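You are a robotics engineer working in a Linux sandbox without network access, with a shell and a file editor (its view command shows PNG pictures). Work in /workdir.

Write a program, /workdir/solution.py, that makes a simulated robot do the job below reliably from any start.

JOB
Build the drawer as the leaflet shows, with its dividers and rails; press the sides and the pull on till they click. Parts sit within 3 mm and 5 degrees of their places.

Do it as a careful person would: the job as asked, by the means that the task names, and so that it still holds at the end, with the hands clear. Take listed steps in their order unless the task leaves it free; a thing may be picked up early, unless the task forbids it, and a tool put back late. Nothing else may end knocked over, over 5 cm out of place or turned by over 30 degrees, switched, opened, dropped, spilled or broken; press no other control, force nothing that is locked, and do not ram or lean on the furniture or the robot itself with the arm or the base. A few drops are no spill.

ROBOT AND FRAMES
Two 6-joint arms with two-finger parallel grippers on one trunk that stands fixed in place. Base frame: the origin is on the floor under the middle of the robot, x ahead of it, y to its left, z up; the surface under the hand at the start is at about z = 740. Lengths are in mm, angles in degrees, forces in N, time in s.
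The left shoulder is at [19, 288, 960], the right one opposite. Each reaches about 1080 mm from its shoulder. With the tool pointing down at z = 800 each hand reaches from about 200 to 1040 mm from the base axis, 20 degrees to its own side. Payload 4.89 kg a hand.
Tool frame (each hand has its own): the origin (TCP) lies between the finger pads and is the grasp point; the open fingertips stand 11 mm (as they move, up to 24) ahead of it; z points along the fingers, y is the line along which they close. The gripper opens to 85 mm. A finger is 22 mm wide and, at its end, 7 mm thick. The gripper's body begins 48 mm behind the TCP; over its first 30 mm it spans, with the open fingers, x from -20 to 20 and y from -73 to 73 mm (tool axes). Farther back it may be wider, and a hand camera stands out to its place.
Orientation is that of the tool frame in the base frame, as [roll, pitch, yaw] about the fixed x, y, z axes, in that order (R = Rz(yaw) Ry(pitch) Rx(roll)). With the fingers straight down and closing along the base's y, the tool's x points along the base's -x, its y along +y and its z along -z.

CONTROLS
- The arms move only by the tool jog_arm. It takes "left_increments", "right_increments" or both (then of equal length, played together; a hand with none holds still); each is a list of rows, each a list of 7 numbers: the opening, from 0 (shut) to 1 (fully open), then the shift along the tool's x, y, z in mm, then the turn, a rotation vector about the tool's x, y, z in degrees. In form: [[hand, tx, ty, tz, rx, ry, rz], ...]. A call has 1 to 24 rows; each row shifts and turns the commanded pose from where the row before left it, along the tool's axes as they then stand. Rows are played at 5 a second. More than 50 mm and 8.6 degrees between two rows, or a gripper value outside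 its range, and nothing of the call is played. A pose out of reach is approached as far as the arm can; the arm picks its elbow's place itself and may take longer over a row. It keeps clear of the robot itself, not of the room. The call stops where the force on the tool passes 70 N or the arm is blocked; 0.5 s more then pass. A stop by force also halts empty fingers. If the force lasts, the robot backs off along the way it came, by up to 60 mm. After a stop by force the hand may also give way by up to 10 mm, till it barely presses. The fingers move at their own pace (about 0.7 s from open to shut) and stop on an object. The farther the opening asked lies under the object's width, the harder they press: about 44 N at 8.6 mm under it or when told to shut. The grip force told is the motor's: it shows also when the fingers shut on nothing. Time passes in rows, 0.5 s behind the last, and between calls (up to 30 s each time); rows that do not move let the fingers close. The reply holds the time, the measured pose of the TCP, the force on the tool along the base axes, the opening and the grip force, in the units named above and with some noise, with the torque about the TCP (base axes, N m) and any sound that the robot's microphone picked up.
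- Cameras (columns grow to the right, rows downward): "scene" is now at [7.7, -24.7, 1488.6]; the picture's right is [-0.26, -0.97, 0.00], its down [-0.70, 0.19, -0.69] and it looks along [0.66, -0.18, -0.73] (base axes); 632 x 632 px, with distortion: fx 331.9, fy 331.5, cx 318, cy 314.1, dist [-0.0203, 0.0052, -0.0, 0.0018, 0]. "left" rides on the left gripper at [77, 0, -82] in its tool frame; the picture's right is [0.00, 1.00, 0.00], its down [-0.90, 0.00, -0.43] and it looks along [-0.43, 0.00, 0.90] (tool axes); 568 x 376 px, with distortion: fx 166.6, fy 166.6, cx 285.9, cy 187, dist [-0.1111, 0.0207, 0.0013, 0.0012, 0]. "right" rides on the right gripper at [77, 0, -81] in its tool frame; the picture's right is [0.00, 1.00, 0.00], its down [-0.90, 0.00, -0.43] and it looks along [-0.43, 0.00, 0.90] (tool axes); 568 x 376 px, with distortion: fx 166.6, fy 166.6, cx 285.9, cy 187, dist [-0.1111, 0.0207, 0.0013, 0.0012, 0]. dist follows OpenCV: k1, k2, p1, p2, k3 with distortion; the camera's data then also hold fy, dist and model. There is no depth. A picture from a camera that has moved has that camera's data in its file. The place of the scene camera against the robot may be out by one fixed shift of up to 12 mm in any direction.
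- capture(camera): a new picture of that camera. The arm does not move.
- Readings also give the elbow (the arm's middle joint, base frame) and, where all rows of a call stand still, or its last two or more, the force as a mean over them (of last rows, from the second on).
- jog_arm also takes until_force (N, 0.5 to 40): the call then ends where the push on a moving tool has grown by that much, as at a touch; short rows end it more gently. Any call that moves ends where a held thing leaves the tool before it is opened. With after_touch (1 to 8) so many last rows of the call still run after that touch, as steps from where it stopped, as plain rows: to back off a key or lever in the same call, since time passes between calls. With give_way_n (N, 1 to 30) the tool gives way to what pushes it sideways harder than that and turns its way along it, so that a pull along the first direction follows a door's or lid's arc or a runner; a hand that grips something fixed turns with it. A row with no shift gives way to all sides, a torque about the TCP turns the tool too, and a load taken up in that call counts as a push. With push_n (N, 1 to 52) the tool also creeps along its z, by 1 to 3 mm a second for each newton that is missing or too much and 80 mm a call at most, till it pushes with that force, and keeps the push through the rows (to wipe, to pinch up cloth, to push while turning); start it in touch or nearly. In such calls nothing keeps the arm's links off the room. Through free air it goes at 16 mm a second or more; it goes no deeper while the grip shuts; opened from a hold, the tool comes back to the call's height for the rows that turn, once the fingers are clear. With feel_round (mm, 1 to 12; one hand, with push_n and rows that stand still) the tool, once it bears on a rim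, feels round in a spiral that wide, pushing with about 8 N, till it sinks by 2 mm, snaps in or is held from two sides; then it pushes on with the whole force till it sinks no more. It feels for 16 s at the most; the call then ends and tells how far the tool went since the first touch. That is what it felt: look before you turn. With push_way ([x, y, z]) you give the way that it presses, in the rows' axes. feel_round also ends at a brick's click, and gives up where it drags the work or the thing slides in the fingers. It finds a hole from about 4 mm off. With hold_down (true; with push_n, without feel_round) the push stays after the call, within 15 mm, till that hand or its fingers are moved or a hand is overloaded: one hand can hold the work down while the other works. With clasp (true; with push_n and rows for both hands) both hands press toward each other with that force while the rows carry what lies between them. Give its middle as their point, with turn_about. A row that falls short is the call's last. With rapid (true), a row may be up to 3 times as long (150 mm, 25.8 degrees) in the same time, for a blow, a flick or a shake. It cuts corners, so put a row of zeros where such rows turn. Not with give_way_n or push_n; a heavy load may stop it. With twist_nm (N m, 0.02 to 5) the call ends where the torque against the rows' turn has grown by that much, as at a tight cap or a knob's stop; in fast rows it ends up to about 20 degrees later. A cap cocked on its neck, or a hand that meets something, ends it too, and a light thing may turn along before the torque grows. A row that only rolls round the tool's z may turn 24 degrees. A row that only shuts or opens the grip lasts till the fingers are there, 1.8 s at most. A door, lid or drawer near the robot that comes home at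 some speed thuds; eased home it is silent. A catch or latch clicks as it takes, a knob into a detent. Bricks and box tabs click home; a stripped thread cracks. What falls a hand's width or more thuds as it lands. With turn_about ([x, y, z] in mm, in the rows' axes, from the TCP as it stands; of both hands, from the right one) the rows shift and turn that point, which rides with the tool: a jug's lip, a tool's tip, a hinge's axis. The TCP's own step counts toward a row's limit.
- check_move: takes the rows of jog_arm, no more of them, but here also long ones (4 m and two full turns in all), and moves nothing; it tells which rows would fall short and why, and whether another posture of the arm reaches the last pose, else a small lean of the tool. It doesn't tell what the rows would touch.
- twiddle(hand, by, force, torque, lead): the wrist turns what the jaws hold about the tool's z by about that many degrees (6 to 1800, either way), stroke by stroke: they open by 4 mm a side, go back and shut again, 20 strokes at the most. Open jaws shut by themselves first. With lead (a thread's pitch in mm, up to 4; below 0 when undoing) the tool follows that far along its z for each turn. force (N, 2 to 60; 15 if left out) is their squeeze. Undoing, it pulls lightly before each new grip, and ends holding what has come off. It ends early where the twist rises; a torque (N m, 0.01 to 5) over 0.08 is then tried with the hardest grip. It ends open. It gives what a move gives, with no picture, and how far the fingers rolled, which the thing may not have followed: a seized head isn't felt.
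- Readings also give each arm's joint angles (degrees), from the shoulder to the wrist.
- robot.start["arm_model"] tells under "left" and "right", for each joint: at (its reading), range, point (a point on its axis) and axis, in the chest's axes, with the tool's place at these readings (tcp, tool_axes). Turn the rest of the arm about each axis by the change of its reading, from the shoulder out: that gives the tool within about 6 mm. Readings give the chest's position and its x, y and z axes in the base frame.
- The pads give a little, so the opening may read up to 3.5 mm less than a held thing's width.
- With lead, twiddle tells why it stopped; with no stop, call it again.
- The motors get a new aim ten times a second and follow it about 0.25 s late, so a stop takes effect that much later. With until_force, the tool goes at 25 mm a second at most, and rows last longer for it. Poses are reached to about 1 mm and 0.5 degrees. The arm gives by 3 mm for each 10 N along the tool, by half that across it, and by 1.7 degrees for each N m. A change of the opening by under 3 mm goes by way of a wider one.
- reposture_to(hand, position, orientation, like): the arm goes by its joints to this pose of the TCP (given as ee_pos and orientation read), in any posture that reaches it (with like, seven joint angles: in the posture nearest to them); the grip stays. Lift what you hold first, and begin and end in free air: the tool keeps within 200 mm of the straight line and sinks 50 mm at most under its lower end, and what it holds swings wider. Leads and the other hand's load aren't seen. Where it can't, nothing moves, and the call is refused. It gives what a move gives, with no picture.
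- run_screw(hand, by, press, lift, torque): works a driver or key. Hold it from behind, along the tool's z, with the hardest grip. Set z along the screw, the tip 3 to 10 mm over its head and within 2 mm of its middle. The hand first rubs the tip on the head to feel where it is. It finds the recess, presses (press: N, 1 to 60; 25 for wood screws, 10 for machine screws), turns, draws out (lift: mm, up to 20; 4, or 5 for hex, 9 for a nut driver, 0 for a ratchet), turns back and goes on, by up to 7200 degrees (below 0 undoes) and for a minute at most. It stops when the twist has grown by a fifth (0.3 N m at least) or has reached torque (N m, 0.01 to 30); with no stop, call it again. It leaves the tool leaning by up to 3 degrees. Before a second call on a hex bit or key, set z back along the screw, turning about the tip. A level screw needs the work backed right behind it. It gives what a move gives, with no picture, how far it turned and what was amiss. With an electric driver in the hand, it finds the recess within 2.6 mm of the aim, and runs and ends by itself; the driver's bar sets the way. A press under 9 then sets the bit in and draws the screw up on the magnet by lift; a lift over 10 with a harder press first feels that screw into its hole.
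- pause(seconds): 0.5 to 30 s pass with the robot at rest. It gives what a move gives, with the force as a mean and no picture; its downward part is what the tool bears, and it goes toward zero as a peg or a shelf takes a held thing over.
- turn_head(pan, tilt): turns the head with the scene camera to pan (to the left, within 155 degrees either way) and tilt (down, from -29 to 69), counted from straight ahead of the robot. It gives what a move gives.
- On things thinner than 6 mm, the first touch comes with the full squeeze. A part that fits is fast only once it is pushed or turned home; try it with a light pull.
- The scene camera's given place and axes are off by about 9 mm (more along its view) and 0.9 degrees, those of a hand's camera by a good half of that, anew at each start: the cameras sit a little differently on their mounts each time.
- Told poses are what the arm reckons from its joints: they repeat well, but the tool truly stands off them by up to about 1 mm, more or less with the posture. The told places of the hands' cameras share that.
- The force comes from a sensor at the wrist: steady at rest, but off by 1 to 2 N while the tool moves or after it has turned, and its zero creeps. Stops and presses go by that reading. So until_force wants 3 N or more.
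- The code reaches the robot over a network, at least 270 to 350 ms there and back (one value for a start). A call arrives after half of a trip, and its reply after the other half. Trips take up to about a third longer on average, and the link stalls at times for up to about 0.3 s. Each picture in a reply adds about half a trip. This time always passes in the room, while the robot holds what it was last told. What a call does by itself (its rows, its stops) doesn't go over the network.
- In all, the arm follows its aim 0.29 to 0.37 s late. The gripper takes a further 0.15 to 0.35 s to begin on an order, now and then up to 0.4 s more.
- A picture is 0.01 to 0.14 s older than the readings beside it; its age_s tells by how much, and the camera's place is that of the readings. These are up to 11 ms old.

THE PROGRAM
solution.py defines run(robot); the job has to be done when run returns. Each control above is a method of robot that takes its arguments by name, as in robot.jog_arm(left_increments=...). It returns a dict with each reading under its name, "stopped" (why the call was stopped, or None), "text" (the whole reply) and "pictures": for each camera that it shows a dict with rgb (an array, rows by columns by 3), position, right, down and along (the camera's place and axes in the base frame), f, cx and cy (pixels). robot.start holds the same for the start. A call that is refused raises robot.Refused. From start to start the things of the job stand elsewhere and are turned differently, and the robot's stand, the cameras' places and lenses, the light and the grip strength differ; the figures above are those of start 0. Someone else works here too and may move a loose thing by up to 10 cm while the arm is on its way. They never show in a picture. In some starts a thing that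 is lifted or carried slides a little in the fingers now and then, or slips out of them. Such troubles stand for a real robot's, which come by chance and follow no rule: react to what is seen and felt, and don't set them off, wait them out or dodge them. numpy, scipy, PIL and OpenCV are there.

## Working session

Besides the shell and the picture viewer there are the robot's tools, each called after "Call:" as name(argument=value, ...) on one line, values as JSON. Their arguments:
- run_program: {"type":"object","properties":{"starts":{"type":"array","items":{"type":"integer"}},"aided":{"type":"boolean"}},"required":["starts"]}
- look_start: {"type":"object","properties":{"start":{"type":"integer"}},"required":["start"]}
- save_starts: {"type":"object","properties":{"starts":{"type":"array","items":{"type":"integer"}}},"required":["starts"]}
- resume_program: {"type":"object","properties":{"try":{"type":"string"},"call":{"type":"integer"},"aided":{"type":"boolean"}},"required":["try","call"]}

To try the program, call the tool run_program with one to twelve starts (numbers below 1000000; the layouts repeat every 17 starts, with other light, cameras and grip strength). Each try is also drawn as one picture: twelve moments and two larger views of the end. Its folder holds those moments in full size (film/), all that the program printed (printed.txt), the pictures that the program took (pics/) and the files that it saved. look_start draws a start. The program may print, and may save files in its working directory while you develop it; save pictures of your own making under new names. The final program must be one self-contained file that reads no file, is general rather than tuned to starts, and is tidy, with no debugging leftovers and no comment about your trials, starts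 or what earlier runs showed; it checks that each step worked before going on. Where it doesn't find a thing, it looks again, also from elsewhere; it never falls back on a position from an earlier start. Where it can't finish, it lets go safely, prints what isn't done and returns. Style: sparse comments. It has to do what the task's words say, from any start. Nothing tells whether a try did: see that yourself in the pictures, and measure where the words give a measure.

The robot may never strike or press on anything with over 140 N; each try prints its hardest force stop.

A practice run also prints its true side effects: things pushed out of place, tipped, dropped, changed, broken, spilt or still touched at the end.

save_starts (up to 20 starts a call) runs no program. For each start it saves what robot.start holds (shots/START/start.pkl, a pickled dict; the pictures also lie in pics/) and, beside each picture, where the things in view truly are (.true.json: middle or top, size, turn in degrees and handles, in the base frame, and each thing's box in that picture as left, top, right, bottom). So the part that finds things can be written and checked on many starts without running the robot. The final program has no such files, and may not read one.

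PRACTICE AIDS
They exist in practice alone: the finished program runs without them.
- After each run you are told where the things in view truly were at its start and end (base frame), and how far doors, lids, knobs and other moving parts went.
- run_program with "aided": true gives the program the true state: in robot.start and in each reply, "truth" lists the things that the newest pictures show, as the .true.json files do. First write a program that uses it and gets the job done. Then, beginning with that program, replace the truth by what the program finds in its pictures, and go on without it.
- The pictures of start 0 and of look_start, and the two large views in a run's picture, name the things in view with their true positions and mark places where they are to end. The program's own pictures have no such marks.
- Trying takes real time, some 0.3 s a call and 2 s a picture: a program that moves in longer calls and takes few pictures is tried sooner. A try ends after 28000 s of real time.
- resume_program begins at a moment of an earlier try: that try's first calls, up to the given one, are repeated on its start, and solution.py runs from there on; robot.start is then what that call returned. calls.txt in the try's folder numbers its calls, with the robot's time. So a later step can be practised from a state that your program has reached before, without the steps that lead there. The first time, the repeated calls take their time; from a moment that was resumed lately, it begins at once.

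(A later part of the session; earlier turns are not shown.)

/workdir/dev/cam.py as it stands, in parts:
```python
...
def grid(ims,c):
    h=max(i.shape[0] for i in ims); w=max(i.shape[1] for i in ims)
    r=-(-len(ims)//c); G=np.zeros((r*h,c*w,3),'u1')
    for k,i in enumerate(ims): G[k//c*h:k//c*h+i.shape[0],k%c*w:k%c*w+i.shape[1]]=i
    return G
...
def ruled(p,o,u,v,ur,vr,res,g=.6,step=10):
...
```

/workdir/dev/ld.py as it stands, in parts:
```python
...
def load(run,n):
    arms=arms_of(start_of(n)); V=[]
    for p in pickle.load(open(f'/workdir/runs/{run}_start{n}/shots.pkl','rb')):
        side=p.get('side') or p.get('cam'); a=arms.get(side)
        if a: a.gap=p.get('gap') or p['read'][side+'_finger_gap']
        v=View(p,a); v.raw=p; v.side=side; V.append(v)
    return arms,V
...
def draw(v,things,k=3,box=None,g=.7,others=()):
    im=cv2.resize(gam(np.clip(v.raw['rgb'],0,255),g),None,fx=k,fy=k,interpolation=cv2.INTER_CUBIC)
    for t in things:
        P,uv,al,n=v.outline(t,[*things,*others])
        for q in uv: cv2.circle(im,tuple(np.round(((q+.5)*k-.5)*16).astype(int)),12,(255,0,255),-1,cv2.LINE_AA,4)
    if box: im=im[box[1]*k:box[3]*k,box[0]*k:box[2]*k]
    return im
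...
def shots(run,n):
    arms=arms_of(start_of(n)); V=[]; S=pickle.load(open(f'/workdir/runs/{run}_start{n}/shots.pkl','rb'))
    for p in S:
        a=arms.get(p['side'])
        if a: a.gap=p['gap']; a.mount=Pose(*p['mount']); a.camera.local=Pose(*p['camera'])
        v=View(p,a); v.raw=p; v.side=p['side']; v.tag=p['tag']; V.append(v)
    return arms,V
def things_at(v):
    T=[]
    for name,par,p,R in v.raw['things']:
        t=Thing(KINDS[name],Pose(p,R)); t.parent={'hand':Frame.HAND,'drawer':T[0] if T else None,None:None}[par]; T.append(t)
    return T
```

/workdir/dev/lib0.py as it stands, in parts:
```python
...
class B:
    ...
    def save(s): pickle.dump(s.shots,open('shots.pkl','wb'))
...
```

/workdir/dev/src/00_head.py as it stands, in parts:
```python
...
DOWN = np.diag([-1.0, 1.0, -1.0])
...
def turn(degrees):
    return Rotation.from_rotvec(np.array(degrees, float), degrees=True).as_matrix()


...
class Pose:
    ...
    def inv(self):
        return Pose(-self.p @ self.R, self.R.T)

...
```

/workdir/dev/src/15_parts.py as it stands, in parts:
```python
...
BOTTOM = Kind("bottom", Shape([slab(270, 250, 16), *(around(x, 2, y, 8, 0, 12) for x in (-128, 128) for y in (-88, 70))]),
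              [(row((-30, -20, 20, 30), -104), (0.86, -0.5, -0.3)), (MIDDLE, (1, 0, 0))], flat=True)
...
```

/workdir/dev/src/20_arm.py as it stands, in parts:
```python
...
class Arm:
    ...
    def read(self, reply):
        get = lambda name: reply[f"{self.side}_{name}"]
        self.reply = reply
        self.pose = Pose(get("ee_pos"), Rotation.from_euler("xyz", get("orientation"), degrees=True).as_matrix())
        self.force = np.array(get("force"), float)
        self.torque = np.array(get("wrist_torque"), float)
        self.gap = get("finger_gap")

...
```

Call:
run_program(starts=[0,3,5], aided=true)

```text
start 0: the program ran to its end; ended at 647 s after 309 calls; force stops 0; side effects: drawer pull is still touched; picture: runs/013_start0/film.png
truly, at the start (base frame, mm): drawer bottom middle [690.0, -221.0, 754.0], turned -86.0 degrees; drawer back middle [771.0, -534.0, 799.0], turned -5.0 degrees; drawer front middle [765.0, -596.0, 816.0], turned -5.0 degrees; cross divider middle [671.0, 37.0, 779.0], turned 11.0 degrees; long divider middle [653.0, 128.0, 779.0], turned 11.0 degrees; cross divider middle [662.0, 83.0, 779.0], turned 11.0 degrees; long divider middle [645.0, 173.0, 779.0], turned 11.0 degrees; gallery rail middle [873.0, -65.0, 749.0], turned 171.0 degrees; gallery rail middle [760.0, -407.0, 749.0], turned -91.0 degrees; left drawer side middle [681.0, -15.0, 786.0], turned -79.0 degrees; right drawer side middle [776.0, -469.0, 786.0], turned -95.0 degrees; edge pull middle [873.0, -273.0, 749.0], turned -92.0 degrees; board rack middle [663.0, 81.0, 753.0], turned -79.0 degrees; board rack middle [770.0, -538.0, 753.0], turned -95.0 degrees
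truly, at the end (base frame, mm): drawer bottom middle [689.0, -221.0, 754.0], turned -86.0 degrees; drawer back middle [801.0, -213.0, 806.0], turned -86.0 degrees; drawer front middle [562.0, -230.0, 808.0], turned -86.0 degrees; cross divider middle [721.0, -219.0, 786.0], turned 94.0 degrees; long divider middle [676.0, -182.0, 786.0], turned 4.0 degrees; cross divider middle [638.0, -225.0, 786.0], turned 94.0 degrees; long divider middle [682.0, -262.0, 786.0], turned 4.0 degrees; gallery rail middle [674.0, -122.0, 851.0], turned -86.0 degrees; gallery rail middle [689.0, -321.0, 851.0], turned -86.0 degrees; left drawer side middle [679.0, -96.0, 794.0], turned -86.0 degrees; right drawer side middle [698.0, -346.0, 794.0], turned -86.0 degrees; edge pull middle [544.0, -230.0, 893.0], turned -86.0 degrees; board rack middle [663.0, 81.0, 753.0], turned -79.0 degrees; board rack middle [770.0, -538.0, 753.0], turned -95.0 degrees
the pull does not go in

start 3: the program ran to its end; ended at 331 s after 141 calls; force stops 0; side effects: drawer back is still touched; picture: runs/013_start3/film.png
truly, at the start (base frame, mm): drawer bottom middle [680.0, -111.0, 754.0], turned -99.0 degrees; drawer back middle [698.0, -432.0, 799.0], turned 1.0 degrees; drawer front middle [699.0, -494.0, 816.0], turned 1.0 degrees; cross divider middle [692.0, 137.0, 779.0], turned 1.0 degrees; long divider middle [691.0, 229.0, 779.0], turned 1.0 degrees; cross divider middle [691.0, 183.0, 779.0], turned 1.0 degrees; long divider middle [690.0, 275.0, 779.0], turned 1.0 degrees; gallery rail middle [885.0, 64.0, 749.0], turned 10.0 degrees; gallery rail middle [905.0, -410.0, 749.0], turned 11.0 degrees; left drawer side middle [693.0, 84.0, 786.0],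 turned -89.0 degrees; right drawer side middle [696.0, -367.0, 786.0], turned -89.0 degrees; edge pull middle [896.0, -182.0, 749.0], turned -71.0 degrees; board rack middle [691.0, 181.0, 753.0], turned -89.0 degrees
truly, at the end (base frame, mm): drawer bottom middle [680.0, -109.0, 754.0], turned -98.0 degrees; drawer back middle [792.0, -117.0, 885.0], turned -99.0 degrees; drawer front middle [699.0, -494.0, 816.0], turned 1.0 degrees; cross divider middle [692.0, 137.0, 779.0], turned 1.0 degrees; long divider middle [691.0, 229.0, 779.0], turned 1.0 degrees; cross divider middle [691.0, 183.0, 779.0], turned 1.0 degrees; long divider middle [690.0, 275.0, 779.0], turned 1.0 degrees; gallery rail middle [885.0, 64.0, 749.0], turned 10.0 degrees; gallery rail middle [905.0, -410.0, 749.0], turned 11.0 degrees; left drawer side middle [698.0, 14.0, 794.0], turned -98.0 degrees; right drawer side middle [662.0, -233.0, 794.0], turned -98.0 degrees; edge pull middle [896.0, -182.0, 749.0], turned -71.0 degrees; drawer leaflet middle [1072.0, -128.0, 873.0], turned -91.0 degrees; board rack middle [691.0, 181.0, 753.0], turned -89.0 degrees; board rack middle [698.0, -436.0, 753.0], turned -89.0 degrees
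the back does not go in

start 5: the program ran to its end; ended at 7 s after 3 calls; force stops 0; side effects: none; picture: runs/013_start5/film.png
truly, at the start (base frame, mm): drawer bottom middle [642.0, -121.0, 754.0], turned 90.0 degrees; drawer back middle [662.0, -452.0, 799.0], turned 25.0 degrees; drawer front middle [689.0, -508.0, 816.0], turned 25.0 degrees; cross divider middle [680.0, 122.0, 779.0], turned -5.0 degrees; long divider middle [688.0, 214.0, 779.0], turned -5.0 degrees; cross divider middle [684.0, 168.0, 779.0], turned -5.0 degrees; long divider middle [692.0, 260.0, 779.0], turned -5.0 degrees; gallery rail middle [848.0, 64.0, 749.0], turned 10.0 degrees; gallery rail middle [897.0, -416.0, 749.0], turned -6.0 degrees; left drawer side middle [675.0, 69.0, 786.0], turned -95.0 degrees; right drawer side middle [635.0, -393.0, 786.0], turned -65.0 degrees; edge pull middle [867.0, -149.0, 749.0], turned 132.0 degrees; board rack middle [684.0, 166.0, 753.0], turned -95.0 degrees; board rack middle [664.0, -456.0, 753.0], turned -65.0 degrees
truly, at the end (base frame, mm): drawer bottom middle [642.0, -121.0, 754.0], turned 90.0 degrees; drawer back middle [662.0, -452.0, 799.0], turned 25.0 degrees; drawer front middle [689.0, -508.0, 816.0], turned 25.0 degrees; cross divider middle [680.0, 122.0, 779.0], turned -5.0 degrees; long divider middle [688.0, 214.0, 779.0], turned -5.0 degrees; cross divider middle [684.0, 168.0, 779.0], turned -5.0 degrees; long divider middle [692.0, 260.0, 779.0], turned -5.0 degrees; gallery rail middle [848.0, 64.0, 749.0], turned 10.0 degrees; gallery rail middle [897.0, -416.0, 749.0], turned -6.0 degrees; left drawer side middle [675.0, 69.0, 786.0], turned -95.0 degrees; right drawer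 side middle [635.0, -393.0, 786.0], turned -65.0 degrees; edge pull middle [867.0, -149.0, 749.0], turned 132.0 degrees; board rack middle [664.0, -456.0, 753.0], turned -65.0 degrees
the drawer's bottom is nowhere to be seen
```

```bash
cd /workdir; sh -c "sed -e 's/stopped in row/row/; s/{.until_force.: /{/; s/; the commanded pose is now the measured one//; s/  */ /g' runs/013_start0/log.txt | cut -c1-250 | sed -n '5,34p'"; tail -1 runs/013_start0/log.txt
```

```text
 there True #22 [679.6 -10.6 824. 10.8] [0.54 0.48] like 0.59
 there True #23 [679.8 -10.3 824. 10.9] [0.54 0.47 0.51] like 0.01
 jog 51 r 13 {10} [679.8 -10.7 816.2] F [ 0.1 -0.2 0.3] T [ 0.03 0.03 -0.02] gap 34.0 right joints allow a turn about the tool's z of: [160.0, -180.0]
take left side True right grip [ 0. 0. -8.] (0.0, array([0., 0.])) gap 34.0 14.0 held [ 0.08 0. 7.8 0. -0.1 0. ] F [-0.1 0.3 -3.4] call 53 33s
 line #24 drawer [ 688.6 -220.6 756. -85.9] s 0.60 0.48 held [ 1.7 1.09 7.46 -0.02 -0.16 -0.14] sway [-0. 0. 0.1] off [ -0.7 -48.28 -159.32 0.19 -0.09 -0.43] seat z 823.6
 line #25 drawer [ 688.6 -220.5 756. -85.9] s 0.63 0.50 held [ 1.4 1.32 7.31 -0.02 -0.14 -0.12] sway [ 0.02 -0.05 -0.13] off [ -0.77 0.6 -36.63 -0.2 -0.18 0.2 ] seat z 823.6
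 line #26 drawer [ 688.7 -220.5 756. -85.9] s 0.61 0.52 held [ 1.49 1.4 7.38 -0.04 -0.07 -0.03] sway [0.1 0.02 0.01] off [ 0.11 -0.25 -19.33 0.28 -0.01 0.09] seat z 823.6
 jog 61 r 8 {12} [678.7 -93.6 823.1] F [1.6 2. 4.7] T [-0.18 0.41 0.09] gap 14.0 right joints allow a turn about the tool's z of: [160.0, -180.0] / heard: snap
 jog 62 r 10 {20} [678.7 -93.6 823.1] F [-0.2 -0.1 1.4] T [-0.1 0.3 0.1] gap 14.0 right joints allow a turn about the tool's z of: [160.0, -180.0] / row 10 (right hand): the force on the tool changed by as much as was asked; the commanded pose now li
 jog 63 r 10 {20} [678.7 -93.6 823.1] F [ 1.2 0.3 -1.4] T [-0.09 0.34 0.03] gap 14.0 right joints allow a turn about the tool's z of: [160.0, -180.0] / row 10 (right hand): the force on the tool changed by as much as was asked; the commanded pose now
 jog 64 r 10 {15} [678.7 -93.6 823.1] F [-0.4 -0.5 -1.2] T [0.11 0.11 0. ] gap 14.0 right joints allow a turn about the tool's z of: [160.0, -180.0] / row 8 (right hand): the force on the tool changed by as much as was asked; the commanded pose now l
set left side None call 68 30s
 there True #29 [ 775.5 -470.6 824. -5.2] [0.35 0.52] like 0.90
 there True #30 [ 775.7 -471.5 824. -5.3] [0.38 0.47 0.55] like 0.81
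 jog 75 r 13 {10} [ 776.6 -471.4 816.1] F [ 0. -0.4 0.6] T [0.06 0.01 0.01] gap 34.4 right joints allow a turn about the tool's z of: [180.0, -160.0]
take right side True right grip [ 0. 0. -8.] (0.0, array([0., 0.])) gap 34.0 14.0 held [-0.95 0. 8.6 0. 0.2 0. ] F [ 0. 0. -3.3] call 77 22s
 line #31 drawer [ 688.3 -220.9 756. -85.9] s 0.63 0.42 held [-0.32 0.15 8.69 -0. 0.18 -0.02] sway [-0. 0. -0.17] off [ -1.74 50.92 -160.85 0.01 0.12 -0.18] seat z 822.2
 line #32 drawer [ 688.4 -220.4 756. -86. ] s 0.57 0.44 held [-0.33 0.22 8.81 -0.01 0.17 0.04] sway [ 0.1 -0.14 0.4 ] off [ 0.54 -1.21 -36.49 0.13 -0.24 0.17] seat z 822.6
 line #33 drawer [ 688.7 -220. 756. -85.9] s 0.54 0.51 held [ 0.17 0.59 8.66 -0.02 0.11 -0.11] sway [ 0.24 -0.17 1.03] off [ -0.54 0.47 -18.13 0.03 0.14 -0.16] seat z 823.4
 jog 85 r 8 {12} [ 698.7 -348.4 823.1] F [-0.9 0. 4. ] T [-0.02 0.07 0.01] gap 14.0 right joints allow a turn about the tool's z of: [180.0, -160.0]
 jog 86 r 10 {20} [ 698.5 -348.7 822.2] F [ 0.1 -0.3 1. ] T [ 0.02 0.37 -0.02] gap 14.0 right joints allow a turn about the tool's z of: [180.0, -160.0] / heard: snap / row 9 (right hand): the force on the tool changed by as much as was asked; the co
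 jog 87 r 10 {20} [ 698.5 -348.7 822.2] F [1.7 0.1 0.8] T [-0.07 0.55 0.02] gap 14.0 right joints allow a turn about the tool's z of: [180.0, -160.0] / row 10 (right hand): the force on the tool changed by as much as was asked; the commanded pose now
 jog 88 r 10 {15} [ 698.5 -348.7 822.2] F [ 1.3 0.1 -3.4] T [ 0.02 -0.15 -0.01] gap 14.0 right joints allow a turn about the tool's z of: [180.0, -160.0] / row 7 (right hand): the force on the tool changed by as much as was asked; the commanded pose 
set right side None call 92 43s
 there True #36 [ 769.5 -532.9 849. -5.4] [0.62 0.7 ] like 0.88
 there True #37 [ 769.8 -532.8 849. -5.3] [0.59 0.71 0.77] like 0.99
 jog 99 r 13 {10} [ 749.5 -530.7 840.7] F [ 0.1 0.3 -0.5] T [-0.01 0. 0.02] gap 32.5 right joints allow a turn about the tool's z of: [190.0, -160.0]
take back True right grip [-20. 0. -8.] (0.0, array([0., 0.])) gap 32.0 12.0 held [20.39 0. 8.2 0. -0. 0. ] F [ 0.2 0.2 -2.6] call 101 19s
 line #38 drawer [ 686.7 -219.9 756. -86.1] s 0.61 0.45 held [20.33 0.62 8.07 -0. -0.05 -0.23] sway [-0. 0. 0.03] off [ -0.19 -47.94 -160.14 -0.25 -0.09 0.26] seat z 848.0
 line #39 drawer [ 686.8 -220.1 756. -86. ] s 0.65 0.55 held [20.35 0.84 8.02 0. -0.07 -0.3 ] sway [ 0.09 -0.03 0.13] off [ 0.47 0.29 -99.68 0.17 -0.03 0.05] seat z 848.1
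END 309 calls 104 shots 929 s jog 582 capture 154
```

```bash
cd /workdir && cat > dev/lg.sh <<'EOF'
sed -E -e 's/(left|right) joints allow a turn[^/]*//; s/stopped in row/row/; s/\{.until_force.: /{/; s/the force on the tool changed by as much as was asked.*/FORCE/; s/\((left|right) hand\)://; s/  */ /g; s/\[ /[/g; s/ \]/]/g; s/array//; s/ sway \[[^]]*\]//' /workdir/runs/$1/log.txt | cut -c1-${2:-200}
EOF
sh dev/lg.sh 013_start0 | sed -n '35,200p' | grep -v -e '{10}' -e 'there' | awk '/^ line/{l=$0;next}{if(l)print l;l="";print}' | head -60; sh dev/lg.sh 013_start3 | tail -22 |  awk '/^ line/{l=$0;next}{if(l)print l;l="";print}' | head -12
```

```text
 line #40 drawer [686.9 -220.2 756. -86.] s 0.66 0.54 held [20.3 0.87 8.03 0. -0.07 -0.29] off [0.02 -1.22 -81.91 -0.3 -0.13 0.02] seat z 848.2
 jog 109 r 24 {12} [798.9 -191.9 867.7] F [4.1 -0.5 -0.4] T [-0.05 -0.17 -0.03] gap 12.0 
 jog 110 r 9 {12} [799.2 -191.8 847.9] F [2. -1.1 5.4] T [0. -0.09 -0.04] gap 12.0 
set back None call 114 34s
take cross divider True right grip [20. 0. -8.] (180.0, ([0., 0.])) gap 28.0 8.0 held [20.08 0. 7.4 0. -0. -180.] F [-0.1 0.4 -1.2] call 123 21s
 line #47 drawer [688. -220. 756. -85.8] s 0.53 0.58 held [20.38 0.8 7.11 -0.14 0. 179.74] off [0.32 -0.02 -82.16 0.11 -0.24 -0.13] seat z 810.0
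 jog 131 r 24 {12} [722.7 -239.8 828.6] F [-0.7 -0.3 -0.9] T [-0.01 -0.09 -0.02] gap 8.0 
 jog 132 r 9 {12} [722.8 -239.7 808.5] F [-1.5 -0.5 5.1] T [0.05 0.05 -0.11] gap 8.0 
set cross divider None call 136 31s
take cross divider True right grip [20. 0. -8.] (180.0, ([0., 0.])) gap 28.0 8.0 held [20.09 0. 7.07 0.16 0. 180.] F [0.4 -0.1 -0.8] call 145 18s
 line #54 drawer [688.1 -220.1 756. -85.9] s 0.43 0.57 held [19.89 0.6 6.85 0.06 -0. 179.66] off [0.17 -0.22 -82.39 -0.02 0.12 -0.02] seat z 809.7
 jog 153 r 24 {12} [638.8 -245.4 828.4] F [-0.7 0.1 0.1] T [-0.03 -0.08 -0.03] gap 8.0 
 jog 154 r 9 {12} [639. -245.2 808.6] F [-1.5 -1.1 7.5] T [0.07 0.12 -0.08] gap 8.0 
set cross divider None call 158 32s
take long divider True right grip [20. 0. -8.] (180.0, ([0., 0.])) gap 28.0 8.0 held [19.16 0. 8.87 0.31 -0. -180.] F [0.6 -0.4 -0.3] call 167 18s
 line #61 drawer [687.6 -219.6 756. -85.8] s 0.50 0.47 held [19.47 0.86 8.91 -0.29 -0. 179.75] off [0.32 -0.07 -107.07 0.16 0.01 -0.26] seat z 807.7
 jog 175 r 24 {12} [655.5 -182.3 851.6] F [-0.2 0. -0.4] T [0. 0. 0.01] gap 8.0 
 jog 176 r 19 {12} [655.8 -182.7 807.1] F [-1.3 -0.1 6.6] T [-0.05 -0.17 -0.02] gap 8.0 
set long divider None call 180 37s
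take long divider True right grip [20. 0. -8.] (180.0, ([0., 0.])) gap 28.0 8.0 held [19.63 0. 8.34 0.16 -0. -180.] F [0.1 -0.2 -1.3] call 189 17s
 line #68 drawer [687.7 -220.3 756. -85.8] s 0.49 0.51 held [20.07 0.69 8.38 -0.13 -0. 179.71] off [0.01 0.13 -107.34 -0.01 -0.38 -0.38] seat z 808.2
 jog 197 r 24 {12} [661. -263.7 852.4] F [0.3 0.3 -0.6] T [-0.04 -0.01 0.02] gap 8.0 
 jog 198 r 19 {12} [661.1 -263.5 807.7] F [-2.5 -0.6 8.5] T [0.02 0.21 0.01] gap 8.0 
set long divider None call 202 46s
take front True right grip [-10. 0. -8.] (0.0, ([0., 0.])) gap 38.0 18.0 held [10.47 0. 8.26 0. 0.2 0.] F [0.6 0.1 -5.3] call 211 21s
 line #75 drawer [687.4 -220.8 756. -85.9] s 0.00 0.49 held [10.11 0.55 7.99 -0. 0.01 -0.2] off [0. 0.61 -96.04 0.06 0.05 -0.13] seat z 868.3
 jog 219 r 24 {12} [553.5 -220.1 900.7] F [0.4 0.4 -5.1] T [-0.01 0.07 0.] gap 18.0 
 jog 220 r 15 {12} [553.6 -220.3 866.3] F [0. 0.9 -0.3] T [-0.25 -0.11 0.06] gap 18.0 
set front None call 224 48s
take rail True right grip [-10. 0. 9.] (0.0, ([0., 0.])) gap 30.0 10.0 held [10.54 0. -9.11 0. 0.1 0.] F [0.5 -0.6 -0.6] call 233 20s
 line #82 drawer [687.6 -220.8 756. -85.8] s 0.29 0.38 held [10.39 -0.12 -9.11 -0. 0.11 -0.17] off [-0.24 0.12 -41.07 -0.02 0.11 -0.1] seat z 869.3
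 jog 241 r 17 {12} [663.3 -122.4 869.1] F [-0.6 -0.8 6.6] T [0.02 0.34 -0.01] gap 10.0 
set rail None call 245 35s
take rail True right grip [-1.67 1.65 13.25] (-179.43967935533155, ([8.03, -7.95])) gap 30.0 10.0 held [-0.71 0. -13.72 12. -0. -179.6] F [0.1 -0.2 -1.3] call 254 21s
 line #89 drawer [687.7 -220.5 756. -85.9] s 0.39 0.54 held [-0.65 0.4 -13.95 -12.09 -0. 179.56] off [5.11 0.27 -40.31 0.25 -0.1 -0.02] seat z 873.6
 jog 262 r 17 {12} [690.5 -321.1 873.3] F [0.6 -0.3 6.5] T [-0.05 0.09 0.05] gap 10.0 
set rail None call 266 30s
take pull True right grip [-1.67 1.65 14.76] (-179.43967935533155, ([8.03, -7.95])) gap 66.0 47.2 held [1.81 0. -14.42 12.82 -0. -179.54] F [0.3 0. -1.1] call 275 18s
 line #96 drawer [688. -219.8 756. -85.9] s 0.00 0.58 held [1.5 0.01 -15.07 12.8 -0.01 -179.43] off [4.09 -0.61 -23.13 -0.09 -0.07 0.2] seat z 893.0
 jog 283 r 10 {12} [542.3 -230.8 908.3] F [0.5 0.9 1.2] T [-0.14 0.07 0.] gap 47.2 / row 6 FORCE
 line #97 drawer [687.8 -220. 756. -85.9] s 0.00 0.60 held [1.53 0.03 -15.21 12.77 -0.02 -179.41] off [2.9 0.74 -22.95 -0.03 -0.06 -0.31] seat z 893.2
 jog 287 r 10 {12} [543.3 -232.4 908.5] F [-0.4 0.2 0.7] T [-0.07 0.08 -0.02] gap 47.2 / row 6 FORCE
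 line #98 drawer [688. -220. 756. -85.9] s 0.00 0.60 held [1.54 0.04 -15.29 12.73 -0.02 -179.4] off [4.25 -0.31 -23.01 -0.09 -0.03 0.17] seat z 893.4
 jog 291 r 10 {12} [543.3 -230.5 908.5] F [-0.7 0.4 1.6] T [-0.04 0.04 -0.01] gap 47.2 / row 6 FORCE
 line #99 drawer [688. -220. 756. -85.9] s 0.00 0.61 held [1.54 0.05 -15.33 12.7 -0.02 -179.39] off [2.22 -0.08 -23.25 -0.09 -0.01 0.17] seat z 893.3
 jog 295 r 10 {12} [544.7 -231.4 908.5] F [-0.6 0.1 1.4] T [0.05 -0.01 0.03] gap 47.2 / row 6 FORCE
 line #100 drawer [688. -219.9 756. -85.9] s 0.00 0.62 held [1.54 0.08 -15.38 12.67 -0.02 -179.37] off [3.14 -0.44 -22.79 0.32 0.12 -0.21] seat z 893.4
 jog 299 r 10 {12} [542.2 -232.2 908.4] F [0.5 0.2 1.] T [-0.01 0. 0.01] gap 47.2 / row 7 FORCE
 line #101 drawer [688. -219.8 756. -85.9] s 0.00 0.60 held [1.56 0.09 -15.37 12.63 -0.02 -179.37] off [3.88 1.12 -22.74 -0.23 -0.02 0.2] seat z 893.4
 jog 303 r 10 {12} [544. -232.7 908.4] F [-0.4 -0.1 1.9] T [0.08 0.04 0.05] gap 47.2 / row 7 FORCE
 line #102 drawer [687.9 -220. 756. -85.9] s 0.00 0.61 held [1.55 0.12 -15.39 12.61 -0.02 -179.36] off [4.63 -0.98 -23.31 0.32 0.16 -0.25] seat z 893.6
 jog 307 r 10 {12} [542.5 -230.1 908.5] F [0.3 0.6 2.2] T [-0.09 0.03 -0.02] gap 47.2 / row 6 FORCE
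 line #103 drawer [687.9 -219.8 756. -85.9] s 0.00 0.61 held [1.54 0.11 -15.4 12.59 -0.02 -179.36] off [1.96 0.73 -23.91 -0.23 0.05 0.19] seat z 893.3
set_in TROUBLE the pull does not go in
END 309 calls 104 shots 929 s jog 582 capture 154
 there True #37 [698.8 -432.5 849. 1.5] [0.67 0.7 0.65] like 0.93
 jog 105 r 13 {10} [679.4 -433.2 840.5] F [0.6 0.4 -0.2] T [-0.04 0.08 0.] gap 32.0 
take back True right grip [-20. 0. -8.] (0.0, ([0., 0.])) gap 32.0 11.9 held [19.57 0. 8.4 0. 0.3 0.] F [0.5 0.3 -1.8] call 107 17s
 line #40 drawer [681.1 -112.2 756. -98.6] s 0.60 0.55 held [19.33 -0.1 8.51 -0. 0.36 0.07] off [-0.76 -0.82 -82.06 -0.03 0.07 0.05] seat z 848.0
 jog 115 r 24 {12} [793.1 -112.2 909.6] F [-0.8 -2.9 -1.5] T [0.05 -0.04 0.06] gap 11.9 / row 11 FORCE
 line #41 drawer [680.9 -111.3 756. -98.7] s 0.66 0.34 held [18.81 -0.06 8.5 -0. 0.35 0.06] off [-1.09 0.75 -81.3 -0.16 0.08 -0.49] seat z 848.0
 jog 119 r 24 {12} [792.9 -111.2 889.6] F [3. -2.3 -1.2] T [-0.05 -0.31 0.37] gap 11.9 / row 20 FORCE
 line #42 drawer [681.2 -111.1 756. -98.5] s 0.65 0.15 held [19.23 0.12 8.49 -0. 0.35 -0.02] off [-2.96 0.03 -81.46 0.07 -0.1 0.66] seat z 848.3
 jog 123 r 24 {12} [792.4 -106.5 890.4] F [0.6 1. 0.7] T [-0.03 -0.03 0.03] gap 11.9 / row 19 FORCE
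 line #43 drawer [681.3 -110.8 756. -98.5] s 0.64 0.17 held [19.32 -0.16 8.43 0. 0.32 0.09] off [0.3 -0.35 -81.87 0.16 -0.32 0.21] seat z 848.3
 jog 127 r 24 {12} [794.2 -106.7 890.6] F [0.3 0.6 0.1] T [0. -0.01 0.02] gap 11.9 / row 19 FORCE
 line #44 drawer [681.3 -110.8 756. -98.4] s 0.63 0.23 held [19.07 -0.28 8.43 0. 0.32 0.11] off [-1.11 1.09 -81.53 0.18 0.21 -0.21] seat z 848.2
```

```bash
cd /workdir && sh dev/lg.sh 013_start3 150 | grep -A2 -e '{12}' | head -7; python3 -c "
exec(open('dev/ld.py').read())
arms,V=shots('013',3); ims=[]
for i in (40,42):
    v=V[i]; T=things_at(v); ims.append(draw(v,[t for t in T if t.parent or t.kind is BOTTOM],2,(60,0,510,260)))
save('a',grid(ims,2))"
```

```text
 jog 62 l 8 {12} [701.2 14.5 823.1] F [-2.3 2.7 6.] T [0.06 0.16 -0.08] gap 13.9 / heard: snap
 jog 63 l 10 {20} [702.2 14.2 818.8] F [-1.9 5. 17.3] T [0.16 0.04 -0.08] gap 13.9 
 jog 64 l 10 {20} [703. 14. 809.4] F [0.6 3.9 17.5] T [0.16 -0.01 -0.12] gap 13.9 
--
 jog 89 r 8 {12} [650.4 -237. 823.8] F [-2.1 -1.3 4.3] T [0.05 0.02 -0.11] gap 13.9 / heard: snap
 jog 90 r 10 {20} [651.3 -236.9 819.5] F [-2.2 -4. 17.6] T [-0.11 0.08 -0.08] gap 13.9 
 jog 91 r 10 {20} [651.8 -236.9 809.9] F [-1.7 -4.4 17.7] T [-0.12 0.02 -0.08] gap 13.9 
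```

View /workdir/view/a.png

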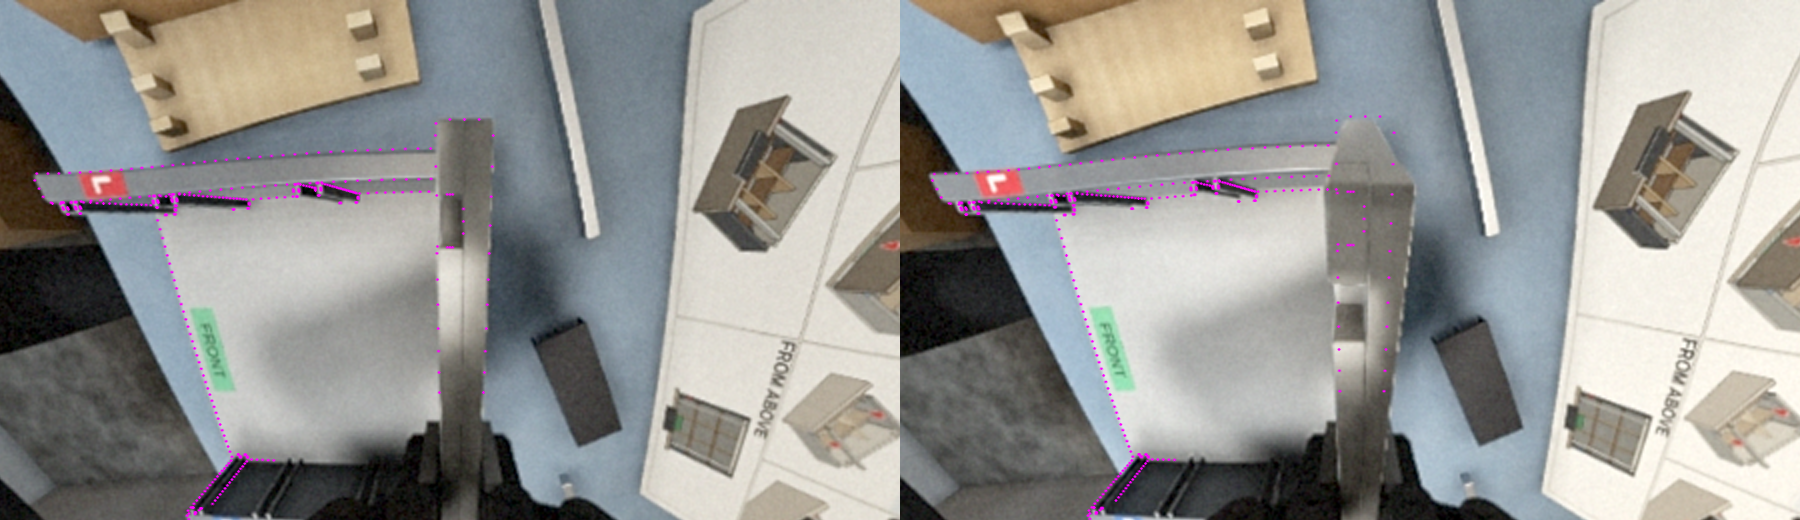

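```bash
cd /workdir && cat > dev/t5.py <<'EOF'
exec(open('/workdir/dev/ld.py').read())
arms,V=load('008',0); a=arms['left']; a.camera.local=a.mount*Pose((2.1,-3.5,-5.2),turn((-.47,.03,-.05)))
ims=[]
for v in V[42:44]:
    arms['right'].read(v.raw['read']); H=arms['right'].pose*Pose(R=DOWN)
    p=dict(v.raw); P=H.inv()*v.pose; p['position']=P.p; p['right'],p['down'],p['along']=P.R.T
    print(P.p)
    ims.append(ruled(p,(np.sign(P.p[0])*60,0,0),(0,1,0),(0,0,1),(-35,35),(5,-45),.1,g=.45,step=5))
save('a',grid(ims,2))
EOF
python3 dev/t5.py
```

```text
[-170.82  -29.86  -19.27]
[-172.35  -31.42  -79.11]
```

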